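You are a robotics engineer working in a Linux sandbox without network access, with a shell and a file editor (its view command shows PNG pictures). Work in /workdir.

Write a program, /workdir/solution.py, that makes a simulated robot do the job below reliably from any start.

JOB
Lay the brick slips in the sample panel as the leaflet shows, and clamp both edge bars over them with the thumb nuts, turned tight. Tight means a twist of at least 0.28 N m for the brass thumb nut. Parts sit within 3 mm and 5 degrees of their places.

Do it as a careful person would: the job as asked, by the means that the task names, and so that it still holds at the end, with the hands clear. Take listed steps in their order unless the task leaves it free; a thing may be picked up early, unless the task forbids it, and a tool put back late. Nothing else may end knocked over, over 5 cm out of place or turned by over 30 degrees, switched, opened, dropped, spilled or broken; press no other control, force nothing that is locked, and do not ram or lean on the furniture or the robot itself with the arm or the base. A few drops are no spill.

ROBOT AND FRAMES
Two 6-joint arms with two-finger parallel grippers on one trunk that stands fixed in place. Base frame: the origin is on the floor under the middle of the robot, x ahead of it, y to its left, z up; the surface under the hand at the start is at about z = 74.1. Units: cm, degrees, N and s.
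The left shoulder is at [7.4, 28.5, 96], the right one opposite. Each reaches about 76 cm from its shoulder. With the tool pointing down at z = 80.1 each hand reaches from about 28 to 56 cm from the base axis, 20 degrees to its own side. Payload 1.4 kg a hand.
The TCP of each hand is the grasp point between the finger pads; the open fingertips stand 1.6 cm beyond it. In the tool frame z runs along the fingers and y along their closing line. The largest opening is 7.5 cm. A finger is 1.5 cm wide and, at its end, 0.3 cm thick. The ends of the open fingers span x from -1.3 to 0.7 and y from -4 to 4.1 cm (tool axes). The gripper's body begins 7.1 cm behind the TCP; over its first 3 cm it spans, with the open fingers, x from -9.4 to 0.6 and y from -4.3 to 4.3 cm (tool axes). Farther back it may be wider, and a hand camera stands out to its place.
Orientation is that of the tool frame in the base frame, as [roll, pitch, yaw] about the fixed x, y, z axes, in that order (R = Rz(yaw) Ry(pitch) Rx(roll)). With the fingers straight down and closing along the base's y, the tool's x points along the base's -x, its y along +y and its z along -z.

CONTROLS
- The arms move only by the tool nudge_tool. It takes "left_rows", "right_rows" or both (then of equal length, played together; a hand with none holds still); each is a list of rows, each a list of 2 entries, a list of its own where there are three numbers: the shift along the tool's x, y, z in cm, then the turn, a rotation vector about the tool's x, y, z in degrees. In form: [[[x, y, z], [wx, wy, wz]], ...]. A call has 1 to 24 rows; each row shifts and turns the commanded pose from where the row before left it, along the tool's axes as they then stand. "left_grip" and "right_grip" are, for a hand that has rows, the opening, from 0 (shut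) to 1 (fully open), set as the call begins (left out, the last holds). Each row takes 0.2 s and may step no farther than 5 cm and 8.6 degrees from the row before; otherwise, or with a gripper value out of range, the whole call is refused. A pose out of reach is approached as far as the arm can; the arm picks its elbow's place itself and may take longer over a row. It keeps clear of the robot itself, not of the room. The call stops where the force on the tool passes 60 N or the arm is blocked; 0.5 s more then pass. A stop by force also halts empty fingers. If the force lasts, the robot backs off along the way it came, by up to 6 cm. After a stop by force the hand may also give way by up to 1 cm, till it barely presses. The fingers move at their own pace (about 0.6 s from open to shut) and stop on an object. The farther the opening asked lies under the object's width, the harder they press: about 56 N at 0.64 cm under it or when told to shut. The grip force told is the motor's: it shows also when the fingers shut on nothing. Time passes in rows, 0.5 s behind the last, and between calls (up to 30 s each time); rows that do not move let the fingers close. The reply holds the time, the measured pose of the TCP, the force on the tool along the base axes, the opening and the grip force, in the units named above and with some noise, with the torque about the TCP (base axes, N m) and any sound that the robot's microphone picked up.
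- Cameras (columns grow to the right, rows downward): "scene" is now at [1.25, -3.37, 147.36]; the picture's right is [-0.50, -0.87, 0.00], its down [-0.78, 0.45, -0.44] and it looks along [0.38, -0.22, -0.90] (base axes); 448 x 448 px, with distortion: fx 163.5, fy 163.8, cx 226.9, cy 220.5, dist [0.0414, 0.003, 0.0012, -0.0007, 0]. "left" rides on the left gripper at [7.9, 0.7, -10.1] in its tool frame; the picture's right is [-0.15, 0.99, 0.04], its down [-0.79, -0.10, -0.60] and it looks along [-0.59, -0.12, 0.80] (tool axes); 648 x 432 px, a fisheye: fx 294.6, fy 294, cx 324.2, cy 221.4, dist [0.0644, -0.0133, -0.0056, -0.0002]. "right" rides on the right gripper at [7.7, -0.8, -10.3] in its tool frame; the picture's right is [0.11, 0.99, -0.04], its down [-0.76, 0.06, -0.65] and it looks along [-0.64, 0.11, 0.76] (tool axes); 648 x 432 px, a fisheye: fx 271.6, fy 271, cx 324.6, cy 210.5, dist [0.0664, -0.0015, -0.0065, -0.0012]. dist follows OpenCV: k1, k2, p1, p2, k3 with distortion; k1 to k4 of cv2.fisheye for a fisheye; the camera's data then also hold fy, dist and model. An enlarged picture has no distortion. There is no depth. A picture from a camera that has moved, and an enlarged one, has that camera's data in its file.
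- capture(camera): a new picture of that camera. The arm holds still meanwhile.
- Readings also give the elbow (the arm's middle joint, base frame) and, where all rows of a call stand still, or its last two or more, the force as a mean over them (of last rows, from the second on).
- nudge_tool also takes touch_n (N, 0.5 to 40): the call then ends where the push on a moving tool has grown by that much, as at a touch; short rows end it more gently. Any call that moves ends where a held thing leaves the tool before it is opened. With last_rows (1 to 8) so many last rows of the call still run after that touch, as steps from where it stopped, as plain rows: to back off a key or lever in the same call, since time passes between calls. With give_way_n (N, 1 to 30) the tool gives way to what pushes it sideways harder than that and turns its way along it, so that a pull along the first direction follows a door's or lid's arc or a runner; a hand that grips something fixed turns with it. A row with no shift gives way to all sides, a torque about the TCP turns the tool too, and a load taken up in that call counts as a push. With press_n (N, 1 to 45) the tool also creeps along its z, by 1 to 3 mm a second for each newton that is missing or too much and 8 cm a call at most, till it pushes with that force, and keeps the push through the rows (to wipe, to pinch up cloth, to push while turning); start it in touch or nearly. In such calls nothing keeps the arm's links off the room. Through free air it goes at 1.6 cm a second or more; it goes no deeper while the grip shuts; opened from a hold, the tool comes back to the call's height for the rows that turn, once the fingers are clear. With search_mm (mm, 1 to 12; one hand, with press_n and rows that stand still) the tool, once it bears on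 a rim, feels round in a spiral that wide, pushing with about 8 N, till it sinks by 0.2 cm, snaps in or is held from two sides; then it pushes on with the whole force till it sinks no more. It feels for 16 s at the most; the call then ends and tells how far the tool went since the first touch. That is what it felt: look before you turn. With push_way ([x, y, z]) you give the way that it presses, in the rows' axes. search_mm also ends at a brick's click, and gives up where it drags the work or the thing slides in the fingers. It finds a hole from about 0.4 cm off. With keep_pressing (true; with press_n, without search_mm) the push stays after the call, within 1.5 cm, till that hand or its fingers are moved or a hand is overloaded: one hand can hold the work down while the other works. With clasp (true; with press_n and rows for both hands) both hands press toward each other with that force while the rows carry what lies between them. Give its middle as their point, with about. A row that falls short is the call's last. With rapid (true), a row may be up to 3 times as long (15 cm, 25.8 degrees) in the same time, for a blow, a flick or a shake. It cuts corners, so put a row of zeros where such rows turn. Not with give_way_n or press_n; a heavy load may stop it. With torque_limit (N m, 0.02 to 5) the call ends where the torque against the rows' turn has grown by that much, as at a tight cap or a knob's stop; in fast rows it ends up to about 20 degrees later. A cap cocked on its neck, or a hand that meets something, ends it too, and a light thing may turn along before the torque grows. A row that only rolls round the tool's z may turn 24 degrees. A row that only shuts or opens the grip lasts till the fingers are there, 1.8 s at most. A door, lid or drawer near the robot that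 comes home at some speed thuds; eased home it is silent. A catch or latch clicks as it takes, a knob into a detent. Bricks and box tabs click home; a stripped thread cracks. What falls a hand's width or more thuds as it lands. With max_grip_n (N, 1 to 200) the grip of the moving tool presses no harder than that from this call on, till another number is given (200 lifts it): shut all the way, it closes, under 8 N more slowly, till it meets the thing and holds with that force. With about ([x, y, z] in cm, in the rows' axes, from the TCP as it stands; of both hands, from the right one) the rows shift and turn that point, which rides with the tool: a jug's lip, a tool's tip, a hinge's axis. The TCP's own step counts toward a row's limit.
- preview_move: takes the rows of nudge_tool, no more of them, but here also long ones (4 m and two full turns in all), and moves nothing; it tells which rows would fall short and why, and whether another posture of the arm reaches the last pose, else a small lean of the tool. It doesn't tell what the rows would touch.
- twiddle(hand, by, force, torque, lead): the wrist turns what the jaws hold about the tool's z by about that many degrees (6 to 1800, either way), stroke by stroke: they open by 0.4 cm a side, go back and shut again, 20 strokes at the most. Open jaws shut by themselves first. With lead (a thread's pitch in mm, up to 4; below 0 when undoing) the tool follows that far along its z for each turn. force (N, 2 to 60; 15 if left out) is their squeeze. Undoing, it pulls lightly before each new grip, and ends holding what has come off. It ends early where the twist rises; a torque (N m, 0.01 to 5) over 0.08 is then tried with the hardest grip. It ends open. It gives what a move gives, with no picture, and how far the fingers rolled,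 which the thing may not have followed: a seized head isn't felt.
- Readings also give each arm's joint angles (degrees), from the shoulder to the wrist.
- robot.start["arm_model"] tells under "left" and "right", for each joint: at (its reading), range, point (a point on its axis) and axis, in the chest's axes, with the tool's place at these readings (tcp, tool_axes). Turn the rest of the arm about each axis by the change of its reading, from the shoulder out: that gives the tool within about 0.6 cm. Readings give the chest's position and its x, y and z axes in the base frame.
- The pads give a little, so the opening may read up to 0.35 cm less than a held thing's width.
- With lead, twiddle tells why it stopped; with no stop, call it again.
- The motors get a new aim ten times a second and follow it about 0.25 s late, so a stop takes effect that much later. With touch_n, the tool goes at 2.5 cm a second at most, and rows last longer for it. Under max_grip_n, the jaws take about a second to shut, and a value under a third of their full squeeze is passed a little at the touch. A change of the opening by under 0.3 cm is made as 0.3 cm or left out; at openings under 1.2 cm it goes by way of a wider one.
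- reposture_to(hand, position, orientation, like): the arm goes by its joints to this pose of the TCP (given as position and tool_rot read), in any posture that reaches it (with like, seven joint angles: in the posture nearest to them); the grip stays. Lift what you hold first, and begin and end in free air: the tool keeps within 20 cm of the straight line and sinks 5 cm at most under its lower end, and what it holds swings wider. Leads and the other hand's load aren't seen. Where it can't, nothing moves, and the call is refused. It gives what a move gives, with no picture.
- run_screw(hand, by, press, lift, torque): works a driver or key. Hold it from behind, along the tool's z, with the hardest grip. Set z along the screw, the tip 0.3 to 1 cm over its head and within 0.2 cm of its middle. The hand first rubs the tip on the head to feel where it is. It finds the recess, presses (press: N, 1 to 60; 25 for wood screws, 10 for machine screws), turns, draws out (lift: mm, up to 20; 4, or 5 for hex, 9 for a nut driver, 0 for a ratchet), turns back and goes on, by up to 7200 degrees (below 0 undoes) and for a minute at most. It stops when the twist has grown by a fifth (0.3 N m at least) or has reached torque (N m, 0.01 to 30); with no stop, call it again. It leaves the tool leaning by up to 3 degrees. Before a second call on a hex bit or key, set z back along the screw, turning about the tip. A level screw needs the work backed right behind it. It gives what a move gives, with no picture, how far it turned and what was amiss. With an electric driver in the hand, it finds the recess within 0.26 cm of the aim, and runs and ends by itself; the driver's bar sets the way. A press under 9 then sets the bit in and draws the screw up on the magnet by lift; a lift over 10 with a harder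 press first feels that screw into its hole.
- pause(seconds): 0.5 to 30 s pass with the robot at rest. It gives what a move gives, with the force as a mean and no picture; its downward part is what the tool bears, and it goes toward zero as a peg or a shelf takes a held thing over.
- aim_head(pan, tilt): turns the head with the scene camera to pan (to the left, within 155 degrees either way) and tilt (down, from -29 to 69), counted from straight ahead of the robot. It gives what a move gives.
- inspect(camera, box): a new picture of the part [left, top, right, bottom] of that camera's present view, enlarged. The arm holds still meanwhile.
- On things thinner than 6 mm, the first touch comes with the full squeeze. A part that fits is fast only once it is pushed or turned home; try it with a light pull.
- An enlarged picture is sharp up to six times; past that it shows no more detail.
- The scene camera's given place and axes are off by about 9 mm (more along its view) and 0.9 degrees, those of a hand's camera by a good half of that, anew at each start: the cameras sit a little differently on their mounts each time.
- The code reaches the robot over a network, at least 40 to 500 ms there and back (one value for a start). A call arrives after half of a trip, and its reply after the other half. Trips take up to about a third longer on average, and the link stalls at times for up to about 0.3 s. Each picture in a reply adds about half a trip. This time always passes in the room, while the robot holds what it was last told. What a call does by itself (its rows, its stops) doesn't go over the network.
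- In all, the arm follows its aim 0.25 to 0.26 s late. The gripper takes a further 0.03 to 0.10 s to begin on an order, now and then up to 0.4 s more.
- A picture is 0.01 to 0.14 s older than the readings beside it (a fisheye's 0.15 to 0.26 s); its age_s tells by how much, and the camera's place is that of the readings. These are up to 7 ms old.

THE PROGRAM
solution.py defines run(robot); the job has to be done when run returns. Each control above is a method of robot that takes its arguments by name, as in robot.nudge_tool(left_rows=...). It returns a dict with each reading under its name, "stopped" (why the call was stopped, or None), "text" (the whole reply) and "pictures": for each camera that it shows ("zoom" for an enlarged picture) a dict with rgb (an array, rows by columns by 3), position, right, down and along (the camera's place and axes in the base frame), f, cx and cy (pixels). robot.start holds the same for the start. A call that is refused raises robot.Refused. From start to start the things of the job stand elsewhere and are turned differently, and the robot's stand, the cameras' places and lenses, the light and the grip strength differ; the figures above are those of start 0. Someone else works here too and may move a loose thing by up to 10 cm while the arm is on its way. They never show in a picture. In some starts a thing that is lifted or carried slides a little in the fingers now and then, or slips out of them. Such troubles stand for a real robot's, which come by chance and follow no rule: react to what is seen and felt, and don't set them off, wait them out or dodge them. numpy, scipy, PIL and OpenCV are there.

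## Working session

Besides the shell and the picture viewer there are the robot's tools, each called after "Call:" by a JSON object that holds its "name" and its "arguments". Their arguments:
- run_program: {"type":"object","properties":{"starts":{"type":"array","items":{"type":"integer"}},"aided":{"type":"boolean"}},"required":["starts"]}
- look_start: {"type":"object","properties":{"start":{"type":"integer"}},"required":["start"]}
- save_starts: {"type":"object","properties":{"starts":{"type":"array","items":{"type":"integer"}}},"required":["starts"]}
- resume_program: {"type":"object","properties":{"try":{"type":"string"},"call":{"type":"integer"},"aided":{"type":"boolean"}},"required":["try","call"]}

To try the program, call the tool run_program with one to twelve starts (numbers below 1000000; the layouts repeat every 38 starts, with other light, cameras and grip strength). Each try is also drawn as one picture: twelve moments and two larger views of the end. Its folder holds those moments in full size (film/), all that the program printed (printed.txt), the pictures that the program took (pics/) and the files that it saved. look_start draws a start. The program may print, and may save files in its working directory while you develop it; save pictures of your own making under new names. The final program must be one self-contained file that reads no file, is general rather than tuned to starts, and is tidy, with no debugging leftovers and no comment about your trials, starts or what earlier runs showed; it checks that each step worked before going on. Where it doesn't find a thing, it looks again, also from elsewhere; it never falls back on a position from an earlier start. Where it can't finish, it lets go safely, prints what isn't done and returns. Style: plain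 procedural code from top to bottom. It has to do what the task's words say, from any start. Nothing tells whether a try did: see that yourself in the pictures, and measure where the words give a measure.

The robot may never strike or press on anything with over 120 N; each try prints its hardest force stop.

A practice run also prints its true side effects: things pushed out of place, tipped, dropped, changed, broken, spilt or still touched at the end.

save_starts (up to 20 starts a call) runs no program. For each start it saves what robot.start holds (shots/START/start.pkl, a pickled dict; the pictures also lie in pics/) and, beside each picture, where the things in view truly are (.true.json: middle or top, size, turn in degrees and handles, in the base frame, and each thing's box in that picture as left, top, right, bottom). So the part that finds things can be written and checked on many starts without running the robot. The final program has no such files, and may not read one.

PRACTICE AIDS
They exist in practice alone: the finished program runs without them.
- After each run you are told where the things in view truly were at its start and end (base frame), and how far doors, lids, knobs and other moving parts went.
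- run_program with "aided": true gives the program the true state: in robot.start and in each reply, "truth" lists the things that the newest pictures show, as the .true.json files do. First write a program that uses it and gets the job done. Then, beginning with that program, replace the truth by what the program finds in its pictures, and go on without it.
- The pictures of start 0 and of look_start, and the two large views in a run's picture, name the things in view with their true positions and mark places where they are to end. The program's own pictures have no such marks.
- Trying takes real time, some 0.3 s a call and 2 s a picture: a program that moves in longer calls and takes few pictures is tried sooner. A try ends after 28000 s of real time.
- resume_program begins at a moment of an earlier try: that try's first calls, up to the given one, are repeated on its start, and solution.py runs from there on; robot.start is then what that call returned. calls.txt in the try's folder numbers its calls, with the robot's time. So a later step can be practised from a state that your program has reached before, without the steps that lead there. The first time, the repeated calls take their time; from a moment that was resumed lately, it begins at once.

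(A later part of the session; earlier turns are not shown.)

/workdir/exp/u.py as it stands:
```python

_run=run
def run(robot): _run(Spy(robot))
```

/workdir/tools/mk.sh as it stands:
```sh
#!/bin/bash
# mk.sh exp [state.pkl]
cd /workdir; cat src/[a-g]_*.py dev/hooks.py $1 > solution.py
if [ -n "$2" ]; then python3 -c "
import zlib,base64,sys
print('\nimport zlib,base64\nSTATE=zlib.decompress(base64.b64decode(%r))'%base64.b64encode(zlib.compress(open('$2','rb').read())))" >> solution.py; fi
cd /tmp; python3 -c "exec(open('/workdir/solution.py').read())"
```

```bash
cd /workdir && cat src/f_skills.py src/g_main.py
```

```text
# ---------------------------------------------------------------- handling parts

FOUND = 0.42


def fit_panel(picture, hand, guess):
    """The panel's pose as this arm sees it. Glare may hide most of its edges: then it is enough
    that a wider search ends at the same pose."""
    near = apply(inv(guess), hand_pose(hand)[:3, 3])
    first, score = fit(picture, guess, panel_edges, (0.2, 0.2, 0.2, 0.4, 0.4, 0.5), near)
    if score > 0.3:
        return first
    panel, score = fit(picture, guess, panel_edges, (0.7, 0.7, 0.2, 0.4, 0.4, 1), near)
    if score < (0.2 if is_within(gap(first, panel), 0.1, 0.1, 0.3) else 0.33):
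        raise Trouble("the panel is not where it was")
    return panel


def sight_part(robot, hand, part, shift, turn, other_guesses=()):
    """Brings a loose part's pose up to date from the hand's camera."""
    picture, tilt = look(robot, hand), 4 if part.get("perched") else 0.4
    spread = np.array([shift, shift, 0.15 + 0.2 * shift, tilt, tilt, turn])
    fits = []
    for widening in (1, 1.6, 2.5, 0.5):
        fits += [fit_part(picture, part["kind"], guess, widening * spread) for guess in (part["pose"], *other_guesses)]
        T, score = max(fits, key=lambda found: found[1])
        if score > 0.6:
            break
    part["pose"] = T
    if score < FOUND or is_seated(part):
        forget(part)
        raise Trouble(f"the {part['kind']} is not where it was")


def check_grip(hand, kind):
    """A nut on its rim may also be held by its faces."""
    widths = size_of(kind)[1:3 if kind == "thumb nut" else 2]
    if np.abs(arms[hand]["opening"] + 0.12 - widths).min() > 0.45:
        raise Trouble(f"the {kind} is not in the fingers")


def sight_load(robot, hand, high_up=False):
    """Measures how the part sits in the fingers. The smallest change that explains the picture
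    is taken, the more so close to the panel: a turn between the pads first, then a slide. Gives
    the picture, with the part masked."""
    load, picture = arms[hand]["load"], look(robot, hand)
    kind, pads = load["kind"], apply(inv(load["pose"]), FINGERTIP - (0, 0, 0.4))
    check_grip(hand, kind)
    changes = [((0.006, 0.003, 0.003, 0.05, 2, 0.05), 0), ((0.25, 0.05, 0.18, 0.4, 3, 0.3), 0.005 if high_up else 0.06),
               ((1.2, 0.1, 0.5, 1.5, 8, 0.5), 0.08)]
    if kind == "thumb nut":
        changes[1:] = [((0.2, 0.2, 0.05, 0.5, 0.5, 0), 0.04)]
    best, seen = 0.25, hand_pose(hand) @ load["pose"]
    foot_shows = seen[2, 3] > table_height() + 2 * world["scale"]
    for spread, margin in changes:
        T, score = fit_part(picture, kind, hand_pose(hand) @ load["pose"], spread, pads, foot_shows)
        if score > best + margin:
            best, seen = score, T
        if best > max(load["score"] - 0.12, 0.52) and (margin or not high_up):
            break
    if best < 0.3 and kind != "thumb nut":
        raise Trouble(f"the {kind} sits badly in the fingers")
    load.update(pose=inv(hand_pose(hand)) @ seen, score=max(load["score"], best))
    blot(picture, apply(seen, corners(kind)), 4)
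    return picture


def approach(robot, hand, part, grip):
    """Brings the open hand just over a loose part, by sight. Tells whether the grip still suits:
    the part may lie out of reach after all, and a nut on its rim, or upside down, which looks
    like upright from straight above."""
    expected, stances = part["pose"], []
    if part["kind"] == "thumb nut":
        on_rim = pose(turn=xyz(z=np.arange(0, 360, 20))) @ stance(90)
        stances = ground_under(expected) @ ([*on_rim, stance(180)] + [stance(0)] * (tipping(expected) == 90))

    def suits():
        return length(gap(expected, part["pose"])[3:]) < 15 and readings_for(hand, part["pose"] @ grip)[1] > 0.2

    travel(robot, hand, raised(expected @ grip, 6), opening_for(part["kind"]))
    sight_part(robot, hand, part, 0.8, 3, stances)
    if suits():
        move(robot, hand, raised(part["pose"] @ grip, 2.2))
        sight_part(robot, hand, part, 0.25, 1)
    return suits()


def grasp(robot, hand, part, grip):
    """Goes down round the part below the hand and shuts the fingers on it."""
    kind, goal = part["kind"], part["pose"] @ grip
    settle(robot, hand, raised(goal, 2.2), 0.25, 1.2, 1.5)
    move(robot, hand, goal, touch_n=25)
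    for across in (0.6, 0.2 if kind == "thumb nut" else 0.35):
        too_low = max(gap(hand_pose(hand), goal)[2], 0)
        settle(robot, hand, raised(goal, -too_low - 0.15), across, 0.32, 2, 5)
    if not is_within(gap(hand_pose(hand), raised(goal, -0.3)), 0.6, 0.65, 3):
        raise Trouble(f"the fingers do not get round the {kind}")
    set_opening(robot, hand, 0)
    check_grip(hand, kind)


def pick_up(robot, hand, part, grip):
    grasp(robot, hand, part, grip)
    held = inv(hand_pose(hand)) @ part["pose"]
    held[1, 3] = 0
    arms[hand]["load"] = {"kind": part["kind"], "pose": held, "score": 0, "stance": stance(tipping(part["pose"]))}
    forget(part)
    move(robot, hand, raised(hand_pose(hand), 4))
    sight_load(robot, hand, high_up=True)


def open_and_leave(robot, hand, width):
    """Takes the strain off the arm, opens just enough to let go, and rises."""
    send(robot, hand, [arms[hand]["read"]] * 5, width + 0.45)
    arms[hand]["load"] = None
    move(robot, hand, raised(hand_pose(hand), 5.5))


def line_up(robot, hand, panel, target, across):
    """Brings the held part to a pose in free air, given in the panel's frame, by sight. Gives
    the panel's pose as last seen."""
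    load = arms[hand]["load"]
    move(robot, hand, panel @ target @ inv(load["pose"]))
    for _ in range(4):
        panel = fit_panel(sight_load(robot, hand), hand, panel)
        miss = gap(hand_pose(hand) @ load["pose"], panel @ target)
        if is_within(miss, across, 0.4, 3) and abs(miss[5]) * size_of(load["kind"])[0] < 100 * across:
            break
        settle(robot, hand, panel @ target @ inv(load["pose"]), 0.8 * across, 0.33, 0.6, 4)
    return panel


def carry_over(robot, hand, target):
    """Brings the held part well above a pose in the panel's frame. Gives the panel's pose as seen."""
    load = arms[hand]["load"]
    travel(robot, hand, world["panel"] @ raised(target, 3.8) @ inv(load["pose"]))
    panel = fit_panel(sight_load(robot, hand, high_up=True), hand, world["panel"])
    settle(robot, hand, panel @ raised(target, 3.8) @ inv(load["pose"]), 0.25, 0.9, 1)
    return panel


def sight_seated(robot, hand, kind, panel, target, doubt):
    """Looks at a part just let go. Gives the panel's pose, the part's pose on it, and whether
    resting on the pocket's rim explains the picture better, by doubt, than lying flat."""
    picture = look(robot, hand)
    around = dict(picture, usable=picture["usable"].copy())
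    blot(around, apply(panel @ target, corners(kind, 0.3)), 2)
    panel = fit_panel(around, hand, panel)
    stances = [(np.eye(4), 0)]
    for out in [(1, 0, 0), (-1, 0, 0), (0, 1, 0), (0, -1, 0)] * (kind != "edge bar"):
        slope = np.degrees(0.74 / abs(size_of(kind) @ out))
        stances.append((pose(0.42 * np.array(out) + (0, 0, 0.37), slope * np.cross(out, (0, 0, 1))), doubt))
    fits = [fit_part(picture, kind, panel @ target @ stance, (0.1, 0.1, 0.02, 0.1, 0.1, 0.6), loose=False) for stance, _ in stances]
    best = np.argmax([score - handicap for (_, score), (_, handicap) in zip(fits, stances)])
    if fits[best][1] < 0.3:
        raise Trouble(f"the {kind} is not seen in its place")
    return panel, inv(panel) @ fits[best][0], best > 0


def bed_in(robot, hand, seat, panel, target, grip):
    """Rubs a slip to and fro under the fingertips, which takes it off its pocket's rim, and checks
    that a slip or bar lies flat in its seat."""
    kind, T, way = SEATS[seat][0], target, (panel @ target)[:3, 0]
    touch = raised(grip, size_of(kind)[2] - apply(grip, FINGERTIP)[2])
    for doubt in (0.12, 0.18, 0.25):
        if kind != "edge bar":
            set_opening(robot, hand, 0)
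            draw(robot, hand, panel @ T @ touch, [far * way / length(way) for far in (0.8, -1.6)])
        panel, T, perched = sight_seated(robot, hand, kind, panel, target, doubt)
        if not perched:
            world["seated"][seat] = T
            return
        way = gap(panel @ T, panel @ target)[:3] * [1, 1, 0]
    raise Trouble(f"the {kind} rests on the rim of its pocket")


def seat_load(robot, hand, seat, target):
    """Lowers the held slip or bar into its seat and lets go."""
    load = arms[hand]["load"]
    kind, panel = load["kind"], carry_over(robot, hand, target)
    mouth, across = (2.35, 0.1) if kind == "edge bar" else (1.3, 0.14)
    for _ in range(4):
        panel = line_up(robot, hand, panel, raised(target, mouth), across)
        # With a deep grip the fingertips come down on the ribs before the slip reaches the floor.
        tips = apply(inv(load["pose"]), finger_points(0))[:, 2].min()
        rest = 0 if kind == "edge bar" else max(0.75 * world["scale"] - tips, 0)
        for above in [*np.linspace(mouth, rest - 0.1, round(2 * mouth) + 1)[1:], rest - 0.1]:
            goal = panel @ raised(target, above) @ inv(load["pose"])
            if not move(robot, hand, goal, touch_n=25) or gap(goal, hand_pose(hand))[2] > 0.7:
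                break
        panel = fit_panel(sight_load(robot, hand), hand, panel)
        miss = apply(inv(panel @ target) @ hand_pose(hand) @ load["pose"], corners(kind)[:4]) - corners(kind)[:4]
        if miss[:, 2].max() < rest + 0.35 and np.abs(miss[:, :2].mean(0)).max() < 0.35:
            break
    else:
        move(robot, hand, raised(hand_pose(hand), 4))
        raise Trouble(f"the {kind} does not go into its place")
    open_and_leave(robot, hand, size_of(kind)[1])
    bed_in(robot, hand, seat, panel, target, inv(load["pose"]))


def set_down(robot, hand, spot):
    """Puts the held part on a free spot of the table."""
    load = arms[hand]["load"]
    travel(robot, hand, raised(spot, 4) @ inv(load["pose"]))
    check_grip(hand, load["kind"])
    with suppress(Trouble):
        sight_load(robot, hand)
    move(robot, hand, raised(spot, 1.5) @ inv(load["pose"]))
    move(robot, hand, raised(spot, -0.3) @ inv(load["pose"]), touch_n=25)
    world["parts"].append({"kind": load["kind"], "pose": ground_under(spot) @ stance(tipping(spot))})
    open_and_leave(robot, hand, size_of(load["kind"])[1] + 1)


def draw(robot, hand, touch, shifts, force=7):
    """Presses the shut fingers down at a pose, draws them along and rises. Gives how far they went."""
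    arm, ramp = arms[hand], 1 + force // 2
    move(robot, hand, raised(touch, 1.2))
    move(robot, hand, raised(touch, -0.2), touch_n=25)
    going = send(robot, hand, [arm["aim"]] * ramp, push=xyz(z=-force))
    for shift in shifts:
        aims = [pose(share * shift) @ arm["aim"] for share in np.linspace(0, 1, int(5 + length(shift) / 0.7))]
        going = going and send(robot, hand, aims, push=force * (0.6 * shift / length(shift) - xyz(z=1)))
    send(robot, hand, [arm["aim"]] * ramp)
    gone = apply(hand_pose(hand) - touch, FINGERTIP) * [1, 1, 0]
    move(robot, hand, raised(hand_pose(hand), 5.5))
    return gone


def slide(robot, hand, part, press, shift):
    """Draws a part over the table under the shut fingers. Where they might slip off it, they go only a little way."""
    travel(robot, hand, raised(part["pose"] @ press, 5), 0)
    sight_part(robot, hand, part, 0.8, 3)
    before = part["pose"]
    force = 7 if slant(before @ press) < 35 else 14 + 2 * world["failures"]
    if slant(before @ press) > PAD_TILT + 3:
        shift = shift * 1.5 / length(shift)
    part["pose"] = pose(draw(robot, hand, before @ press, [shift], force)) @ before
    sight_part(robot, hand, part, 1.0, 8)
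    if length(gap(before, part["pose"])[:2]) < 0.3 * length(shift):
        raise Trouble(f"the {part['kind']} does not slide")


# ---------------------------------------------------------------- the thumb nuts

# The twist that counts as tight and the twist aimed at, in N m beyond that of a nut running free.
TIGHT, TWIST_AIM = 0.3, 0.4
# The least and the most turning that brings a nut down on its bar.
NUT_RUN = (1100, 2900)
NUT_GRIP = tip_pose((-0.25, 0, 0.65))


def round_nut(hand, nut, turns):
    """The hand's poses round a nut at these angles."""
    return nut @ pose(turn=xyz(z=turns)) @ inv(arms[hand]["load"]["pose"])


def widest_stroke(hand, nut, grip):
    """The longest run of angles, clockwise, through which the hand turns easily round a nut.
    Where it begins, the hand also has to get well above the stud."""
    turns = np.arange(360, -180, -6)
    low, high = (strain(hand, raised(nut, above) @ pose(turn=xyz(z=turns)) @ grip, opening_for("thumb nut")) for above in (0.4, 3))
    windows = [slice(first, first + count) for first in range(60) for count in (25, 21, 17, 13, 9, 5)]
    costs = [low[window].max() + min(high[window.start], 9) + 150 / len(low[window]) for window in windows]
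    return turns[windows[np.argmin(costs)]]


def swing(robot, hand, nut, turns, opening, **options):
    aims = link_poses(hand, readings_for(hand, round_nut(hand, nut, turns))[0])[-1]
    return send(robot, hand, aims, opening, **options)


def start_nut(robot, hand, seat, turns):
    """Sets the held nut on its stud and turns it until a light pull does not lift it off. Gives
    the pose of its seat as this arm sees it."""
    arm, target = arms[hand], seat_pose(seat) @ pose(turn=(0, 0, turns[0]))
    panel = carry_over(robot, hand, target)
    for aside in [(0, 0)] * 3 + [(0.25, 0), (-0.25, 0), (0, 0.25), (0, -0.25)]:
        panel = line_up(robot, hand, panel, pose((*aside, 1.6)) @ target, 0.12)
        nut = panel @ pose(xyz(*aside)) @ seat_pose(seat)
        for above in (1.1, 0.8, 0.55, 0.3):
            move(robot, hand, round_nut(hand, raised(nut, above), turns[0]), touch_n=25)
            height = gap(nut, hand_pose(hand) @ arm["load"]["pose"])[2]
            if above + 0.3 < height < 1.25:
                break
        swing(robot, hand, raised(nut, height), turns, 0, push=xyz(z=-2.5), torque_limit=0.4)
        pressed = hand_pose(hand) @ arm["load"]["pose"]
        send(robot, hand, [raised(arm["read"], 0.6)] * 8, push=xyz(z=6.5))
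        rise = gap(pressed, hand_pose(hand) @ arm["load"]["pose"])[2]
        send(robot, hand, [arm["read"]] * 4)
        if rise < 0.6 and length(gap(nut, pressed)[:2]) < 0.85:
            return panel @ seat_pose(seat)
        swing(robot, hand, raised(nut, 2.2), np.r_[[turns[-1]] * 3, turns[::-1]], 0)
    raise Trouble("the thumb nut does not take the thread")


def fresh_grip(robot, hand, nut, turns):
    """Opens round a nut, turns back to the start of the stroke, shuts again and takes up the play."""
    now = turns[length(gap(hand_pose(hand), round_nut(hand, nut, turns))[:, 3:]).argmin()]
    easing = np.sin(np.linspace(0, np.pi / 2, int(3 + (turns[0] - now) / 14))) ** 2
    set_opening(robot, hand, opening_for("thumb nut"))
    swing(robot, hand, nut, now + (turns[0] - now) * easing, opening_for("thumb nut"), rapid=True)
    settle(robot, hand, round_nut(hand, nut, turns[0]), 0.4, 0.45, 3, 3)
    swing(robot, hand, nut, turns[0] - np.r_[0, 0, 0, 0, 3], 0)
    check_grip(hand, "thumb nut")


def tighten(robot, hand, nut, turns, running):
    """Turns a nut on in small steps until the twist is reached or the pads slip. Tells whether it is tight."""
    fresh_grip(robot, hand, nut, turns)
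    twists = [0, 0]
    for turn in np.arange(turns[0] - 5, max(turns[-1], turns[0] - 50), -2.5):
        swing(robot, hand, nut, [turn], 0)
        twists.append(arms[hand]["twist"] - running)
        steady = np.convolve(twists, np.ones(3) / 3, "valid")
        runs_free, slips = len(steady) > 2 and steady[-1] < 0.1, steady[-1] < steady.max() - 0.07
        if steady[-1] > TWIST_AIM or runs_free or slips:
            break
    return steady.max() > TIGHT


def run_down(robot, hand, seat, nut, turns, turned):
    """Runs a nut, already turned so far, down its stud stroke by stroke and turns it tight."""
    arm, running = arms[hand], []
    arm["load"] = {"kind": "thumb nut", "pose": inv(NUT_GRIP)}
    part = {"kind": "thumb nut", "pose": world["panel"] @ seat_pose(seat)}
    world["parts"].append(part)
    try:
        for turned in range(turned, NUT_RUN[1], np.ptp(turns)):
            fresh_grip(robot, hand, nut, turns)
            if turned < NUT_RUN[0]:
                free = swing(robot, hand, nut, turns[2::2], 0, torque_limit=0.35, rapid=True)
            else:
                free = swing(robot, hand, nut, turns[1:], 0, torque_limit=0.22)
            if free and arm["twist"] < np.median(running + [arm["twist"]]) + 0.12:
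                running.append(arm["twist"])
            elif tighten(robot, hand, nut, turns, np.median(running or [0.1])):
                forget(part)
                world["seated"][seat] = seat_pose(seat)
                return
        raise Trouble("the thumb nut does not come tight")
    finally:
        open_and_leave(robot, hand, opening_for("thumb nut"))


def screw_on(robot, hand, seat):
    """Screws the held nut onto its stud."""
    load = arms[hand]["load"]
    load["pose"] = pose(load["pose"][:3, 3]) @ DOWN
    turns = widest_stroke(hand, world["panel"] @ seat_pose(seat), inv(load["pose"]))
    run_down(robot, hand, seat, start_nut(robot, hand, seat, turns), turns, np.ptp(turns))


def finish_in_place(robot, hand, seat, target, grip):
    """Goes back to a part that lies at its seat, and beds it in or turns it tight."""
    kind = SEATS[seat][0]
    if kind == "thumb nut":
        turns = widest_stroke(hand, world["panel"] @ seat_pose(seat), NUT_GRIP)
        target, grip = seat_pose(seat), pose(turn=(0, 0, turns[0])) @ NUT_GRIP
    travel(robot, hand, raised(world["panel"] @ target @ grip, 5.5), opening_for(kind))
    panel = fit_panel(look(robot, hand), hand, world["panel"])
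    if kind == "thumb nut":
        for above in (3, 0.3):
            settle(robot, hand, raised(panel @ target @ grip, above), 0.3, 0.5, 2)
        run_down(robot, hand, seat, panel @ target, turns, NUT_RUN[0])
    else:
        bed_in(robot, hand, seat, panel, target, grip)


# ---------------------------------------------------------------- the job

TRIES = 6
HEAD_AIMS = [(0, 60), (-20, 60), (20, 60), (0, 50), (0, 69), (-40, 60)]
# Where the hand cameras search, ahead of the robot and beside the panel's middle. The strip
# along the trunk, which the head camera can't see, comes first.
SEARCH_PLACES = [(19, -12), (19, 12), (19, -38), (19, 38)] + [(x, y) for x in (40, 62) for y in (-38, -12, 12, 38)]


def park_all(robot, but=None):
    for hand in SIDE:
        if hand != but:
            park(robot, hand)


def search(robot, place):
    """Looks for parts round a place on the table with a hand's camera."""
    yaw, back = (a.ravel() for a in np.meshgrid(np.arange(-120, 121, 15), (7, 12, 17)))
    views = tip_pose(place + (0, 0, 17), yaw) @ pose(xyz(back))
    views, back = (a[apply(views, [arms["left"]["mount"][:3, 3]])[:, 0, 0] > 17] for a in (views, back))
    costs = {hand: strain(hand, views) + 0.2 * back + variety(len(views)) for hand in SIDE}
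    hand = min(SIDE, key=lambda hand: costs[hand].min())
    if costs[hand].min() < np.inf:
        park_all(robot, but=hand)
        travel(robot, hand, views[costs[hand].argmin()], FULL_OPENING)
        view = plan_view([look(robot, hand)])
        rows, columns = np.indices(view["usable"].shape)
        view["usable"][np.hypot(columns - view["cx"], rows - view["cy"]) > 1.4 * view["f"]] = 0
        for leaflet in world["leaflets"]:
            blot(view, leaflet, 3)
        if world["nuts' turn"]:
            blot(view, np.vstack([apply(world["panel"] @ T, corners(kind, 0.5)) for kind, T in panel_solids()]), 0)
        note_parts(view, candidates(view, 0.1))


def look_over(robot):
    """Surveys the table, and searches with the hands for what is missing then."""
    map_obstacles()
    park_all(robot)
    survey(robot)
    for x, y in SEARCH_PLACES:
        if world["gauged"] and any(map(is_missing, KINDS)):
            map_obstacles()
            with suppress(Trouble):
                search(robot, xyz(x, y + world["panel"][1, 3], table_height()))


def face_panel(robot):
    map_obstacles()
    park_all(robot)
    pan, tilt = HEAD_AIMS[world["failures"]]
    robot.aim_head(pan=pan, tilt=tilt)
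    find_panel(robot)


def calibrate(robot, hand):
    show_panel(robot, hand)
    solve_errors(hand)


def gauge(robot):
    """Measures the kit's scale by shutting the fingers on the slip that is easiest to reach."""
    choices = [(np.inf, None, None, None)]
    for part in world["parts"]:
        if part["kind"].endswith("slip"):
            map_obstacles(part)
            grips, poor = grips_for(part["kind"])
            for hand in SIDE:
                cost = poor + grip_strain(hand, part["pose"] @ grips, FULL_OPENING) + variety(len(grips)) + variety(1)
                choices.append((cost.min() + (part["kind"] == "half slip"), hand, part, grips[cost.argmin()]))
    cost, hand, part, grip = min(choices, key=lambda choice: choice[0])
    if cost == np.inf:
        raise Trouble("no slip can be reached")
    map_obstacles(part)
    approach(robot, hand, part, grip)
    grasp(robot, hand, part, grip)
    width = arms[hand]["opening"] + PAD_GIVE
    open_and_leave(robot, hand, width + 1)
    park(robot, hand)
    set_scale(width / SIZE[part["kind"]][1])
    for hand in SIDE:
        solve_errors(hand)
    world.update(parts=[], gauged=True)


def best_plan(planner, parts):
    return min((planner(part) + (part,) for part in parts), key=lambda plan: plan[0])


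def plan_room(blocked):
    """The move of a neighbour that does most to free a part that can't be reached."""
    plans, parts = [(np.inf,) * 6], world["parts"]
    for other in parts:
        distance = length(other["pose"][:3, 3] - blocked["pose"][:3, 3])
        if other is not blocked and distance < 28:
            cost, *rest = plan_move(other, away_from=blocked)
            forget(other)
            plans.append((cost + distance / 5 + min(plan_move(blocked)[0], plan_slide(blocked)[0], 60), *rest, other))
            world["parts"] = parts
    return min(plans, key=lambda plan: plan[0])


def advance(robot, kind):
    """Makes the best next move toward seating a part of this kind: takes it if it can be gripped,
    or slides it to where it can (a nut would tip over), or else makes room round it."""
    parts = loose_parts(kind)
    cost, hand, grip, seat, target, part = best_plan(plan_move, parts)
    if cost == np.inf:
        cost, hand, press, shift, part = best_plan(plan_slide, parts)
        if cost < np.inf and kind != "thumb nut":
            map_obstacles(part)
            park_all(robot, but=hand)
            slide(robot, hand, part, press, shift)
            return
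        cost, hand, grip, seat, target, part, _ = best_plan(plan_room, parts)
    if cost == np.inf:
        raise Trouble(f"no {kind} can be reached")
    map_obstacles(part)
    park_all(robot, but=hand)
    if not approach(robot, hand, part, grip):
        return
    pick_up(robot, hand, part, grip)
    if seat is None:
        set_down(robot, hand, target)
    elif kind == "thumb nut":
        screw_on(robot, hand, seat)
    else:
        seat_load(robot, hand, seat, target)


def return_to(robot, part, seat):
    """Finishes a part that was left or dropped at its seat."""
    forget(part)
    map_obstacles()
    grips, poor = grips_for(part["kind"])
    plans = []
    for hand in SIDE:
        cost, where = seat_strain(hand, part["kind"], [seat], grips)
        cost = cost + poor + variety(len(grips))
        plans.append((cost.min(), hand, where[cost.argmin()][1], grips[cost.argmin()]))
    _, hand, target, grip = min(plans, key=lambda plan: plan[0])
    park_all(robot, but=hand)
    finish_in_place(robot, hand, seat, target, grip)


def seat_one(robot, kind):
    """Brings one more part of this kind into a seat."""
    seats = open_seats(kind)
    for _ in range(10):
        at_seat = [(part, seat) for part in loose_parts(kind) for seat in seats for turn in same_looks(kind)
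                   if is_within(gap(part["pose"], world["panel"] @ seat_pose(seat) @ turn), 0.8, 3, 8)]
        if at_seat and (world["failures"] < 3 or kind == "thumb nut"):
            return_to(robot, *at_seat[0])
        elif loose_parts(kind):
            advance(robot, kind)
        else:
            raise Trouble(f"no loose {kind} is in sight")
        if open_seats(kind) != seats:
            return
    raise Trouble(f"the {kind} gets no nearer to its place")


def free_hand(robot, hand):
    """After a failed step: takes the hand up and away from the trunk, and puts down what it still holds."""
    arm = arms[hand]
    map_obstacles()
    if hand_pose(hand)[2, 3] < TRUNK_ZONE[2]:
        move(robot, hand, lifted(hand, hand_pose(hand)))
        move(robot, hand, lifted(hand, pose(xyz(np.clip(26 - hand_pose(hand)[0, 3], 0, 5))) @ hand_pose(hand)))
    if arm["load"] and arm["opening"] > 0.5:
        kind, grip = arm["load"]["kind"], inv(arm["load"]["pose"])
        spots = free_spots(kind) @ arm["load"]["stance"]
        cost = grip_strain(hand, spots @ grip, opening_for(kind)) + 0.05 * length(spots[:, :3, 3] - hand_pose(hand)[:3, 3])
        if not np.isfinite(cost).any():
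            raise Trouble(f"there is no room to put the {kind} down")
        set_down(robot, hand, spots[np.argmin(cost + variety(len(cost)))])
    arm["load"] = None


def insist(robot, step, *arguments):
    """Does a step. Where it fails, the hands are freed, the table is looked over and it is tried again."""
    for world["failures"] in range(TRIES):
        try:
            if world["failures"] and "panel" in world:
                for hand in SIDE:
                    free_hand(robot, hand)
                look_over(robot)
            step(robot, *arguments)
            return
        except (Trouble, robot.Refused) as trouble:
            print(f"A step failed: {trouble}.")
    raise Trouble(f"the step failed {TRIES} times")


def run(robot):
    for hand in SIDE:
        arms[hand] = {"push": np.zeros(3), "drag": np.zeros(6), "errors": np.zeros(len(ERROR_SPREAD)), "barred": [], "load": None}
        note(hand, robot.start)
        arms[hand].update(aim=arms[hand]["read"], mount=inv(arms[hand]["read"]) @ prepared(robot.start["pictures"][hand])["camera"])
    world.clear()
    world.update({"scale": 1.0, "table height": ROUGH_TABLE_HEIGHT, "head error": np.eye(4), "parts": [], "seated": {},
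                  "gauged": False, "nuts' turn": False, "clutter": np.zeros(MAP_SHAPE), "table": map_points()[..., 0] > 25,
                  "chance": np.random.default_rng(0)})
    try:
        insist(robot, face_panel)
        insist(robot, look_over)
        for hand in SIDE:
            insist(robot, calibrate, hand)
        insist(robot, gauge)
        for _ in range(2 * len(SEATS)):
            insist(robot, look_over)
            unfinished = [kind for kind in KINDS if open_seats(kind)]
            if not unfinished:
                break
            insist(robot, seat_one, unfinished[0])
    except Trouble as trouble:
        print(f"Giving up: {trouble}.")
        for hand in SIDE:
            with suppress(Trouble, robot.Refused):
                free_hand(robot, hand)
                park(robot, hand)
    undone = [f"{len(open_seats(kind))} x {kind}" for kind in KINDS if open_seats(kind)]
    print("Not done: " + ", ".join(undone) if undone else "The panel is laid and both thumb nuts are tight.")
```

```bash
cd /workdir && tools/mk.sh exp/u.py && cat dev/hooks.py | head -150 && cat tools/ev.sh && cat tools/final.py
```

```text
# ======== development hooks (never part of the final file)
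import pickle, sys, time, os
np.set_printoptions(suppress=True, precision=2, linewidth=170)
_LOG = open('out.txt', 'w'); _FITS = []; _N = [0]; _LAST = {}
def log(*a):
    print('[%d t%.0f]' % (_N[0], _LAST.get('t', 0)), *a, file=_LOG); _LOG.flush()
class Spy:
    def __init__(s, r): s.r = r; s.start = r.start; s.Refused = r.Refused
    def __getattr__(s, n):
        def f(**k):
            rep = getattr(s.r, n)(**k); _N[0] += 1
            for key in ('t', 'truth'):
                if key in rep: _LAST[key] = rep[key]
            if 't' in rep: _LAST['rep'] = rep
            if rep.get('stopped'): log('STOP', n, rep['stopped'])
            for key in rep:
                if 'sound' in key or 'heard' in key or 'reach' in key: log('SOUND', key, rep[key])
            if n == 'inspect' and k['camera'] == 'scene':
                p = dict(rep['pictures']['zoom']); p['rgb'] = cv2.imencode('.png', p['rgb'])[1]
                pickle.dump(dict(n=_N[0], box=k['box'], pic=p, truth=rep.get('truth')), open('scene.pkl', 'ab'))
            return rep
        return f
def overlay(picture, T, model, text='', guess=None):
    im = picture['rgb'][..., ::-1].copy(); im[picture['usable'] == 0] //= 2
    for TT, col in ((guess, (255, 80, 0)), (T, (0, 200, 0))):
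        if TT is None: continue
        E = model(apply(inv(TT), picture['camera'][:3, 3]))
        for p in project(picture, apply(TT, E[:, :3])):
            if np.abs(p).max() < 2000: cv2.circle(im, (int(p[0] * 16), int(p[1] * 16)), 12 if TT is T else 6, col, -1, cv2.LINE_AA, 4)
    cv2.putText(im, text, (100, im.shape[0] - 10), 0, .6, (0, 255, 255), 2)
    return im
_fit = fit
def fit(picture, guess, model, spread, pivot=(0, 0, 0), tint=None):
    T, s = _fit(picture, guess, model, spread, pivot, tint)
    who = sys._getframe(1).f_code.co_name; loc = sys._getframe(1).f_locals
    if picture.get('model') == 'fisheye':
        meta = {k: v for k, v in picture.items() if k not in ('rgb', 'channels', 'usable')}
        pickle.dump(dict(i=len(_FITS), who=who, up=sys._getframe(2).f_code.co_name, meta=meta, key=picture['rgb'][100:300:20, 200:400:20].tobytes(), usable=cv2.imencode('.png', picture['usable'])[1],
                         guess=guess, spread=spread, pivot=pivot, T=T, s=s, kind=loc.get('kind'), loose=loc.get('loose'), scale=world['scale'], seated=dict(world['seated'])), open('cases.pkl', 'ab'))
    if picture.get('model') == 'fisheye':
        d = gap(pose(pivot), inv(guess) @ T @ pose(pivot))
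        log('   fit#%d' % len(_FITS), who, '%.2f' % s, d)
        _FITS.append(0)
        pickle.dump(cv2.imencode('.jpg', overlay(picture, T, model, '#%d %s %.2f' % (len(_FITS) - 1, who, s)), [1, 85])[1], open('fits.pkl', 'ab'))
    return T, s
NAMES = {'yellow brick slip': 'yellow slip', 'red brick slip': 'red slip', 'brown half slip': 'half slip', 'edge bar': 'edge bar', 'brass thumb nut': 'thumb nut'}
def tpose(t): return pose(t['centre'][:2] + [t['foot_top_z'][0]], (0, 0, t['yaw'] + (90 if t['name'] == 'edge bar' else 0)))
def true_world(tr):
    tr = list({(t['name'], tuple(t['centre'])): t for t in tr if 'centre' in t}.values())
    pan = [t for t in tr if t['name'] == 'sample panel'][0]
    _LAST['pan'] = pan; world['panel'] = tpose(pan); world['table height'] = world['panel'][2, 3]; world.setdefault('scale', pan['size'][0] / 45.2); world.setdefault('seated', {})
    world['parts'] = [dict(kind=NAMES[t['name']], pose=tpose(t)) for t in tr if t['name'] in NAMES and t['foot_top_z'][0] < table_height() + .5]
    H = np.zeros(MAP_SHAPE); P = np.concatenate([map_points(), H[..., None]], -1)
    for t in tr:
        if t['name'] not in NAMES and t is not pan:
            q = np.abs(apply(inv(tpose(t)), P)); s = np.array(t['size']); ins = (q[..., 0] < s[0] / 2) & (q[..., 1] < s[1] / 2)
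            H = np.maximum(H, ins * s[2] * ((1 - q[..., 1] / (s[1] / 2)) if 'leaflet' in t['name'] else 1))
    world['clutter'] = H; world['table'] = P[..., 0] > 17
def true_off(kind, t):
    for x in _LAST.get('truth') or []:
        if x['name'] == 'sample panel': _LAST['pan'] = x
    c = [x for x in _LAST.get('truth') or [] if NAMES.get(x['name']) == kind]
    if not c or 'pan' not in _LAST: return None
    return min([np.r_[apply(inv(tpose(_LAST['pan'])), x['centre']) - t[:3, 3] - (0, 0, size_of(kind)[2] / 2), x['tilt']] for x in c], key=lambda v: length(v[:3]))
def _wrap(name, after):
    f = globals()[name]
    def g(*a, **k):
        n = _N[0]
        try: r = f(*a, **k)
        except Trouble as e: log('TROUBLE in', name, e); raise
        after(r, _N[0] - n, *a, **k); return r
    globals()[name] = g
_wrap('settle', lambda r, n, robot, h, goal, *a, **k: n and log('  settle', r, n, gap(hand_pose(h), goal)))
_wrap('move', lambda r, n, robot, h, goal, **k: log('  move', gap(hand_pose(h), goal), 'lead', gap(arms[h]['read'], arms[h]['aim'])[:3], _LAST['rep'][h + '_force']))
_wrap('line_up', lambda r, n, robot, h, p, t, *a: log('  lined', n, gap(t, inv(r) @ hand_pose(h) @ arms[h]['load']['pose']), 'true', true_off(arms[h]['load']['kind'], t)))
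_wrap('pick_up', lambda r, n, robot, h, part, grip: log('PICKED', h, part['kind'], n, 'vs plan', gap(np.eye(4), grip @ arms[h]['load']['pose']), 'open', arms[h]['opening'], size_of(part['kind'])[1]))
_wrap('seat_load', lambda r, n, robot, h, seat, t: log('SEATED', h, seat, n, gap(t, world['seated'][seat]) if seat in world['seated'] else None, 'true', true_off(SEATS[seat][0], t)))
_wrap('swing', lambda r, n, robot, h, nut, turns, op, **k: log('  swing', r, n, '%.0f' % turns[-1], gap(round_nut(h, nut, turns[-1]), hand_pose(h)), 'Tz', arms[h]['twist'], arms[h]['opening'], _LAST['rep'][h + '_force']))
_wrap('start_nut', lambda r, n, robot, h, seat, turns: log('STARTED', h, seat, n, turns[0], turns[-1], 'true', true_off('thumb nut', seat_pose(seat))))
_wrap('screw_on', lambda r, n, robot, h, seat: log('SCREWED', h, seat, n))
_wrap('slide', lambda r, n, robot, h, part, press, shift: log('SLID', h, part['kind'], n, shift, part['pose'][:2, 3]))
_wrap('set_down', lambda r, n, robot, h, spot: log('SETDOWN', h, n, spot[:2, 3]))
_wrap('travel', lambda r, n, robot, h, goal, *a: log('  travel', h, n, goal[:3, 3], arms[h]['joints'].round()))
_wrap('solve_errors', lambda r, n, h: log('CALIBRATED', h, '%.3f' % world['scale'], arms[h]['errors'].round(1)))
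_wrap('sight_seated', lambda r, n, robot, h, kind, p, t, d: r[2] and log('PERCHED', gap(t, r[1]), 'true', true_off(kind, t)))
_adv = advance
def advance(robot, kind):
    pickle.dump((_N[0], {k: v for k, v in world.items() if k not in ('heights', 'heights with margin', 'room', 'views', 'backdrop')}, {h: {k: v for k, v in a.items() if k != 'sights'} for h, a in arms.items()}), gzip.open('states.pkl.gz', 'ab'))
    log('ADVANCE', kind)
    return _adv(robot, kind)
import gzip

def _parts(): return [(p['kind'][0], p['pose'][:2, 3].round(1).tolist(), *(['perched'] if p.get('perched') else [])) for p in world['parts']]
_wrap('survey', lambda r, n, robot: log('SURVEY', sorted(world['seated']), world['panel'][:3, 3], _parts(), 'MISSING' * any(map(is_missing, KINDS))))
_wrap('search', lambda r, n, robot, place: log('SEARCH', place, n, _parts()))
_wrap('gauge', lambda r, n, robot: log('GAUGED', '%.3f' % world['scale'], table_height()))
_wrap('return_to', lambda r, n, robot, part, seat: log('RETURNED', seat))
_wrap('seat_one', lambda r, n, robot, kind: None)
_wrap('tighten', lambda r, n, robot, h, nut, turns, running: log('TIGHTEN', r, n, running, arms[h]['twist']))
_wrap('draw', lambda r, n, robot, h, *a: log('  DRAWN', r))
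def true_nuts(): return [(np.round(x['centre'], 1).tolist(), round(x['tilt'])) for x in _LAST.get('truth') or [] if x['name'] == 'brass thumb nut']
_sp = sight_part; _fp = fit_part
def sight_part(robot, h, part, *a):
    global fit, fit_part
    if part['kind'] != 'thumb nut': return _sp(robot, h, part, *a)
    got = []
    def rec(picture, *b):
        r = _fp(picture, *b); got.append((r[1], r[0], picture)); return r
    keep, fit, fit_part, guess = fit, _fit, rec, part['pose']
    try: _sp(robot, h, part, *a)
    finally:
        fit, fit_part = keep, _fp
        s, T, picture = max(got, key=lambda g: g[0])
        log('NUTSEEN', tipping(T), ground_under(T)[:3, 3] - (0, 0, table_height()), turn_of(ground_under(T))[2].round(), '#%d' % len(_FITS), ' '.join('%.2f' % max([g[0] for g in got if tipping(g[1]) == k] + [0]) for k in (0, 90, 180)), true_nuts())
        meta = {k: v for k, v in picture.items() if k not in ('rgb', 'channels', 'usable')}
        pickle.dump(dict(i=len(_FITS), meta=meta, rgb=cv2.imencode('.png', picture['rgb'])[1], usable=cv2.imencode('.png', picture['usable'])[1], guess=guess, T=T, s=s, scale=world['scale']), open('nutcases.pkl', 'ab'))
        _FITS.append(0)
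        pickle.dump(cv2.imencode('.jpg', overlay(picture, T, nut_edges, '#%d nut %d %.2f' % (len(_FITS) - 1, tipping(T), s)), [1, 85])[1], open('fits.pkl', 'ab'))
#!/bin/bash
# ev.sh RUNNO starts...
r=$1; shift
for s in "$@"; do echo == $s; grep -hE "TIGHTEN|TROUBLE|STOP|SOUND|PERCHED|RETURNED|SLID" /workdir/runs/${r}_start$s/out.txt | grep -v "torque grew\|in seat_one" | sed 's/out of reach, approached as far as the arm can//; s/; the commanded.*//' | cut -c1-140 | head -${N:-24}; done
exec(open('/workdir/tools/srch.py').read())
from fits import loadall
for run in sorted(sum([glob.glob('/workdir/runs/%s*'%a) for a in sys.argv[1:]],[])):
    L=loadall(run+'/scene.pkl');tr={}
    for e in L[-4:]:
        for t in e['truth'] or []:
            if 'centre' in t: tr[t['name'],tuple(np.round(t['centre']))]=t
    pan=[t for t in tr.values() if t['name']=='sample panel'][0];P=tpose(pan)
    bars=[t['centre'] for t in tr.values() if t['name']=='brass thumb nut'];world['scale']=pan['size'][0]/45.2
    if len(bars)==2:
        d=np.subtract(*bars);P=pose(P[:3,3],(0,0,np.degrees(np.arctan2(d[1],d[0]))))
    out=[]
    for s,(k,_,_) in enumerate(SEATS):
        c=[np.r_[apply(inv(P@seat_pose(s)),t['centre'])-xyz(z=size_of(k)[2]/2),t['tilt']] for t in tr.values() if NAMES.get(t['name'])==k]
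        out.append(min(c,key=lambda v:length(v[:3])) if c else np.full(4,99))
    out=np.array(out);print(run.split('/')[-1],'mm',(10*length(out[:,:3])).round(1),'tilt',out[:,3].max())
```

Call:
{"name": "run_program", "arguments": {"starts": [25,74,53,60,56,101], "aided": true}}

```text
start 25: the program ran to its end; ended at 1507 s after 762 calls; force stops 0; side effects: none; picture: runs/054_start25/film.png
truly, at the start (base frame, cm): sample panel middle [44.7, -20.5, 76.5], turned -93.0 degrees; yellow brick slip middle [38.3, 26.3, 74.9], turned 87.0 degrees; yellow brick slip middle [35.9, -50.3, 74.9], turned 3.0 degrees; red brick slip middle [40.6, 10.3, 74.9], turned -1.0 degrees; red brick slip middle [38.6, -62.7, 74.9], turned 1.0 degrees; brown half slip middle [67.2, 7.6, 74.9], turned 138.0 degrees; brown half slip middle [50.6, 27.6, 74.9], turned 114.0 degrees; brown half slip middle [63.7, -54.5, 74.9], turned -90.0 degrees; brown half slip middle [53.3, -53.2, 74.9], turned -169.0 degrees; edge bar middle [30.1, -5.1, 74.6], turned -2.0 degrees; edge bar middle [28.6, -32.7, 74.6], turned -4.0 degrees; brass thumb nut middle [61.9, -7.6, 74.9], turned 124.0 degrees; brass thumb nut middle [59.3, -26.2, 74.9], turned 140.0 degrees
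truly, at the end (base frame, cm): sample panel middle [44.7, -20.5, 76.5], turned -93.0 degrees; yellow brick slip middle [45.3, -9.8, 76.2], turned 87.0 degrees; yellow brick slip middle [44.2, -31.4, 76.2], turned 87.0 degrees; red brick slip middle [37.7, -20.3, 76.2], turned 87.0 degrees; red brick slip middle [51.9, -20.9, 76.2], turned 87.0 degrees; brown half slip middle [52.7, -4.7, 76.2], turned 87.0 degrees; brown half slip middle [38.4, -4.0, 76.2], turned 87.0 degrees; brown half slip middle [36.9, -36.5, 76.2], turned -93.0 degrees; brown half slip middle [51.0, -37.0, 76.2], turned 87.0 degrees; edge bar middle [43.6, -43.0, 77.5], turned -93.0 degrees; edge bar middle [45.9, 1.9, 77.5], turned 87.0 degrees; brass thumb nut middle [45.8, 1.9, 78.8], turned -10.0 degrees; brass thumb nut middle [43.7, -43.0, 78.8], turned -82.0 degrees; cross screwdriver middle [39.9, 59.2, 75.6], turned 38.0 degrees
The panel is laid and both thumb nuts are tight.

start 74: the program ran to its end; ended at 1377 s after 803 calls; force stops 0; side effects: none; picture: runs/054_start74/film.png
truly, at the start (base frame, cm): sample panel middle [46.1, -17.8, 76.8], turned -91.0 degrees; yellow brick slip middle [27.9, 29.6, 75.4], turned -80.0 degrees; yellow brick slip middle [42.7, -44.8, 75.4], turned -4.0 degrees; red brick slip middle [31.8, 8.3, 75.4], turned -176.0 degrees; red brick slip middle [39.2, -58.5, 75.4], turned 153.0 degrees; brown half slip middle [61.1, 13.1, 75.4], turned 125.0 degrees; brown half slip middle [51.3, 25.7, 75.4], turned -89.0 degrees; brown half slip middle [61.9, -47.4, 75.4], turned 106.0 degrees; brown half slip middle [56.0, -59.0, 75.4], turned -78.0 degrees; edge bar middle [28.9, -6.6, 75.1], turned 0.0 degrees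; edge bar middle [29.7, -32.3, 75.1], turned 3.0 degrees; brass thumb nut middle [51.0, 8.9, 75.4], turned -155.0 degrees; brass thumb nut middle [61.7, -35.5, 75.4], turned -174.0 degrees
truly, at the end (base frame, cm): sample panel middle [46.2, -17.8, 76.8], turned -91.0 degrees; yellow brick slip middle [46.4, -8.0, 76.5], turned -91.0 degrees; yellow brick slip middle [46.0, -27.7, 76.5], turned 89.0 degrees; red brick slip middle [52.7, -18.0, 76.5], turned -91.0 degrees; red brick slip middle [39.6, -17.6, 76.5], turned -91.0 degrees; brown half slip middle [52.9, -3.2, 76.5], turned 89.0 degrees; brown half slip middle [40.0, -3.0, 76.5], turned -91.0 degrees; brown half slip middle [39.3, -32.4, 76.5], turned -91.0 degrees; brown half slip middle [52.3, -32.8, 76.5], turned -92.0 degrees; edge bar middle [45.8, -38.4, 77.7], turned -91.0 degrees; edge bar middle [46.6, 2.7, 77.7], turned 89.0 degrees; brass thumb nut middle [46.6, 2.7, 78.9], turned -6.0 degrees; brass thumb nut middle [45.7, -38.4, 78.9], turned 170.0 degrees; cross screwdriver middle [24.0, 52.3, 76.1], turned 123.0 degrees; fence nut middle [40.6, 51.0, 75.3], turned -137.0 degrees; fence nut middle [39.8, 44.3, 75.3], turned -45.0 degrees
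A step failed: the yellow slip is not seen in its place.
The panel is laid and both thumb nuts are tight.

start 53: the program ran to its end; ended at 1290 s after 734 calls; force stops 0; side effects: none; picture: runs/054_start53/film.png
truly, at the start (base frame, cm): sample panel middle [45.7, -20.7, 75.5], turned 102.0 degrees; yellow brick slip middle [41.0, 8.5, 74.1], turned 11.0 degrees; yellow brick slip middle [43.7, 18.2, 74.1], turned 16.0 degrees; red brick slip middle [39.1, -60.9, 74.1], turned -30.0 degrees; red brick slip middle [44.0, -48.5, 74.1], turned 9.0 degrees; brown half slip middle [54.0, 29.6, 74.1], turned 168.0 degrees; brown half slip middle [32.5, 27.6, 74.1], turned -85.0 degrees; brown half slip middle [72.0, -42.2, 74.1], turned -92.0 degrees; brown half slip middle [62.7, -53.7, 74.1], turned 177.0 degrees; edge bar middle [28.4, -9.9, 73.8], turned 11.0 degrees; edge bar middle [30.5, -32.7, 73.8], turned -2.0 degrees; brass thumb nut middle [63.9, 11.0, 74.1], turned 0.0 degrees; brass thumb nut middle [60.6, -43.9, 74.1], turned -98.0 degrees
truly, at the end (base frame, cm): sample panel middle [45.7, -20.7, 75.5], turned 102.0 degrees; yellow brick slip middle [47.7, -30.3, 75.2], turned -78.0 degrees; yellow brick slip middle [43.6, -10.9, 75.2], turned -78.0 degrees; red brick slip middle [39.3, -21.9, 75.2], turned 102.0 degrees; red brick slip middle [52.1, -19.4, 75.2], turned -78.0 degrees; brown half slip middle [49.0, -4.8, 75.2], turned 102.0 degrees; brown half slip middle [36.2, -7.5, 75.2], turned -78.0 degrees; brown half slip middle [55.1, -33.9, 75.2], turned -78.0 degrees; brown half slip middle [42.4, -36.5, 75.2], turned 102.0 degrees; edge bar middle [41.4, -0.5, 76.5], turned 102.0 degrees; edge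 bar middle [49.9, -40.8, 76.5], turned 102.0 degrees; brass thumb nut middle [41.4, -0.5, 77.7], turned 147.0 degrees; brass thumb nut middle [49.9, -40.8, 77.7], turned 79.0 degrees; cross screwdriver middle [24.3, 51.9, 74.9], turned 77.0 degrees
The panel is laid and both thumb nuts are tight.

start 60: the program ran to its end; ended at 1820 s after 1001 calls; force stops 0; side effects: none; picture: runs/054_start60/film.png
truly, at the start (base frame, cm): sample panel middle [47.3, -13.9, 75.7], turned -94.0 degrees; yellow brick slip middle [42.0, 22.9, 74.2], turned -5.0 degrees; yellow brick slip middle [35.7, -54.5, 74.2], turned 176.0 degrees; red brick slip middle [36.2, -44.6, 74.2], turned 172.0 degrees; red brick slip middle [43.1, 14.5, 74.2], turned 179.0 degrees; brown half slip middle [58.6, 31.2, 74.2], turned 108.0 degrees; brown half slip middle [39.0, 33.1, 74.2], turned 153.0 degrees; brown half slip middle [56.0, -44.0, 74.2], turned 80.0 degrees; brown half slip middle [63.5, -59.0, 74.2], turned -4.0 degrees; edge bar middle [31.4, 0.0, 73.9], turned -1.0 degrees; edge bar middle [30.9, -22.7, 73.9], turned -6.0 degrees; brass thumb nut middle [60.4, 23.4, 74.2], turned 167.0 degrees; brass thumb nut middle [68.0, -43.7, 74.2], turned 103.0 degrees; cross screwdriver middle [46.5, 56.1, 74.9], turned 109.0 degrees; fence nut middle [56.1, 47.2, 74.1], turned -74.0 degrees; fence nut middle [57.2, 53.0, 74.1], turned -150.0 degrees
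truly, at the end (base frame, cm): sample panel middle [47.3, -13.9, 75.7], turned -94.0 degrees; yellow brick slip middle [48.0, -3.6, 75.4], turned -94.0 degrees; yellow brick slip middle [46.6, -24.2, 75.4], turned -94.0 degrees; red brick slip middle [40.5, -13.4, 75.4], turned -94.0 degrees; red brick slip middle [54.1, -14.4, 75.4], turned -94.0 degrees; brown half slip middle [55.2, 1.1, 75.4], turned 86.0 degrees; brown half slip middle [41.5, 2.0, 75.4], turned 86.0 degrees; brown half slip middle [39.5, -29.1, 75.4], turned 86.0 degrees; brown half slip middle [53.1, -30.0, 75.4], turned 86.0 degrees; edge bar middle [48.8, 7.6, 76.7], turned 86.0 degrees; edge bar middle [45.8, -35.4, 76.7], turned -94.0 degrees; brass thumb nut middle [48.7, 7.7, 78.0], turned 50.0 degrees; brass thumb nut middle [45.9, -35.4, 78.0], turned -62.0 degrees
A step failed: the half slip does not go into its place.
A step failed: the edge bar does not go into its place.
A step failed: the edge bar does not go into its place.
A step failed: the thumb nut is not where it was.
The panel is laid and both thumb nuts are tight.

start 56: the program ran to its end; ended at 1508 s after 807 calls; force stops 0; side effects: none; picture: runs/054_start56/film.png
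truly, at the start (base frame, cm): sample panel middle [41.4, -18.4, 76.8], turned -93.0 degrees; yellow brick slip middle [41.3, 18.5, 75.2], turned 9.0 degrees; yellow brick slip middle [30.7, -52.7, 75.2], turned 7.0 degrees; red brick slip middle [38.8, 31.8, 75.2], turned 158.0 degrees; red brick slip middle [43.4, -61.3, 75.2], turned 173.0 degrees; brown half slip middle [44.9, 10.0, 75.2], turned 172.0 degrees; brown half slip middle [57.0, 29.5, 75.2], turned -16.0 degrees; brown half slip middle [55.0, -49.6, 75.2], turned 18.0 degrees; brown half slip middle [64.3, -57.7, 75.2], turned 171.0 degrees; edge bar middle [25.4, 2.2, 74.9], turned 0.0 degrees; edge bar middle [25.1, -23.7, 74.9], turned -6.0 degrees; brass thumb nut middle [55.8, -21.9, 75.2], turned 169.0 degrees; brass thumb nut middle [57.0, -7.4, 75.2], turned -145.0 degrees; fence nut middle [47.2, 44.6, 75.2], turned -94.0 degrees
truly, at the end (base frame, cm): sample panel middle [41.4, -18.4, 76.8], turned -93.0 degrees; yellow brick slip middle [41.9, -7.5, 76.5], turned -93.0 degrees; yellow brick slip middle [40.8, -29.2, 76.5], turned 87.0 degrees; red brick slip middle [34.4, -18.1, 76.5], turned 87.0 degrees; red brick slip middle [48.5, -18.6, 76.5], turned -93.0 degrees; brown half slip middle [35.0, -1.9, 76.5], turned 87.0 degrees; brown half slip middle [49.2, -2.6, 76.5], turned -93.0 degrees; brown half slip middle [47.7, -34.8, 76.5], turned -93.0 degrees; brown half slip middle [33.5, -34.3, 76.5], turned 87.0 degrees; edge bar middle [40.4, -40.8, 77.8], turned -93.0 degrees; edge bar middle [42.5, 4.1, 77.8], turned 87.0 degrees; brass thumb nut middle [40.3, -40.8, 79.1], turned -33.0 degrees; brass thumb nut middle [42.5, 4.1, 79.1], turned -128.0 degrees; cross screwdriver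 middle [34.0, 63.1, 75.9], turned 117.0 degrees
The panel is laid and both thumb nuts are tight.

start 101: the program ran to its end; ended at 1561 s after 959 calls; force stops 0; side effects: none; picture: runs/054_start101/film.png
truly, at the start (base frame, cm): sample panel middle [44.7, -20.5, 76.5], turned -93.0 degrees; yellow brick slip middle [38.3, 26.3, 74.9], turned 87.0 degrees; yellow brick slip middle [35.9, -50.3, 74.9], turned 3.0 degrees; red brick slip middle [40.6, 10.3, 74.9], turned -1.0 degrees; red brick slip middle [38.6, -62.7, 74.9], turned 1.0 degrees; brown half slip middle [67.2, 7.6, 74.9], turned 138.0 degrees; brown half slip middle [50.6, 27.6, 74.9], turned 114.0 degrees; brown half slip middle [63.7, -54.5, 74.9], turned -90.0 degrees; brown half slip middle [53.3, -53.2, 74.9], turned -169.0 degrees; edge bar middle [30.1, -5.1, 74.6], turned -2.0 degrees; edge bar middle [28.6, -32.7, 74.6], turned -4.0 degrees; brass thumb nut middle [61.9, -7.6, 74.9], turned 124.0 degrees; brass thumb nut middle [59.3, -26.2, 74.9], turned 140.0 degrees
truly, at the end (base frame, cm): sample panel middle [44.7, -20.5, 76.5], turned -93.0 degrees; yellow brick slip middle [45.3, -9.8, 76.2], turned 87.0 degrees; yellow brick slip middle [44.3, -31.4, 76.2], turned 87.0 degrees; red brick slip middle [37.6, -20.3, 76.2], turned 87.0 degrees; red brick slip middle [51.8, -20.9, 76.2], turned 87.0 degrees; brown half slip middle [52.6, -4.7, 76.2], turned 87.0 degrees; brown half slip middle [38.4, -4.1, 76.2], turned 87.0 degrees; brown half slip middle [36.8, -36.5, 76.2], turned -93.0 degrees; brown half slip middle [51.0, -37.0, 76.2], turned 87.0 degrees; edge bar middle [43.7, -43.0, 77.5], turned -93.0 degrees; edge bar middle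 [45.7, 2.0, 77.5], turned 87.0 degrees; brass thumb nut middle [45.7, 2.0, 78.8], turned -20.0 degrees; brass thumb nut middle [43.7, -43.0, 78.8], turned -80.0 degrees; cross screwdriver middle [39.9, 59.2, 75.6], turned 38.0 degrees
The panel is laid and both thumb nuts are tight.
```

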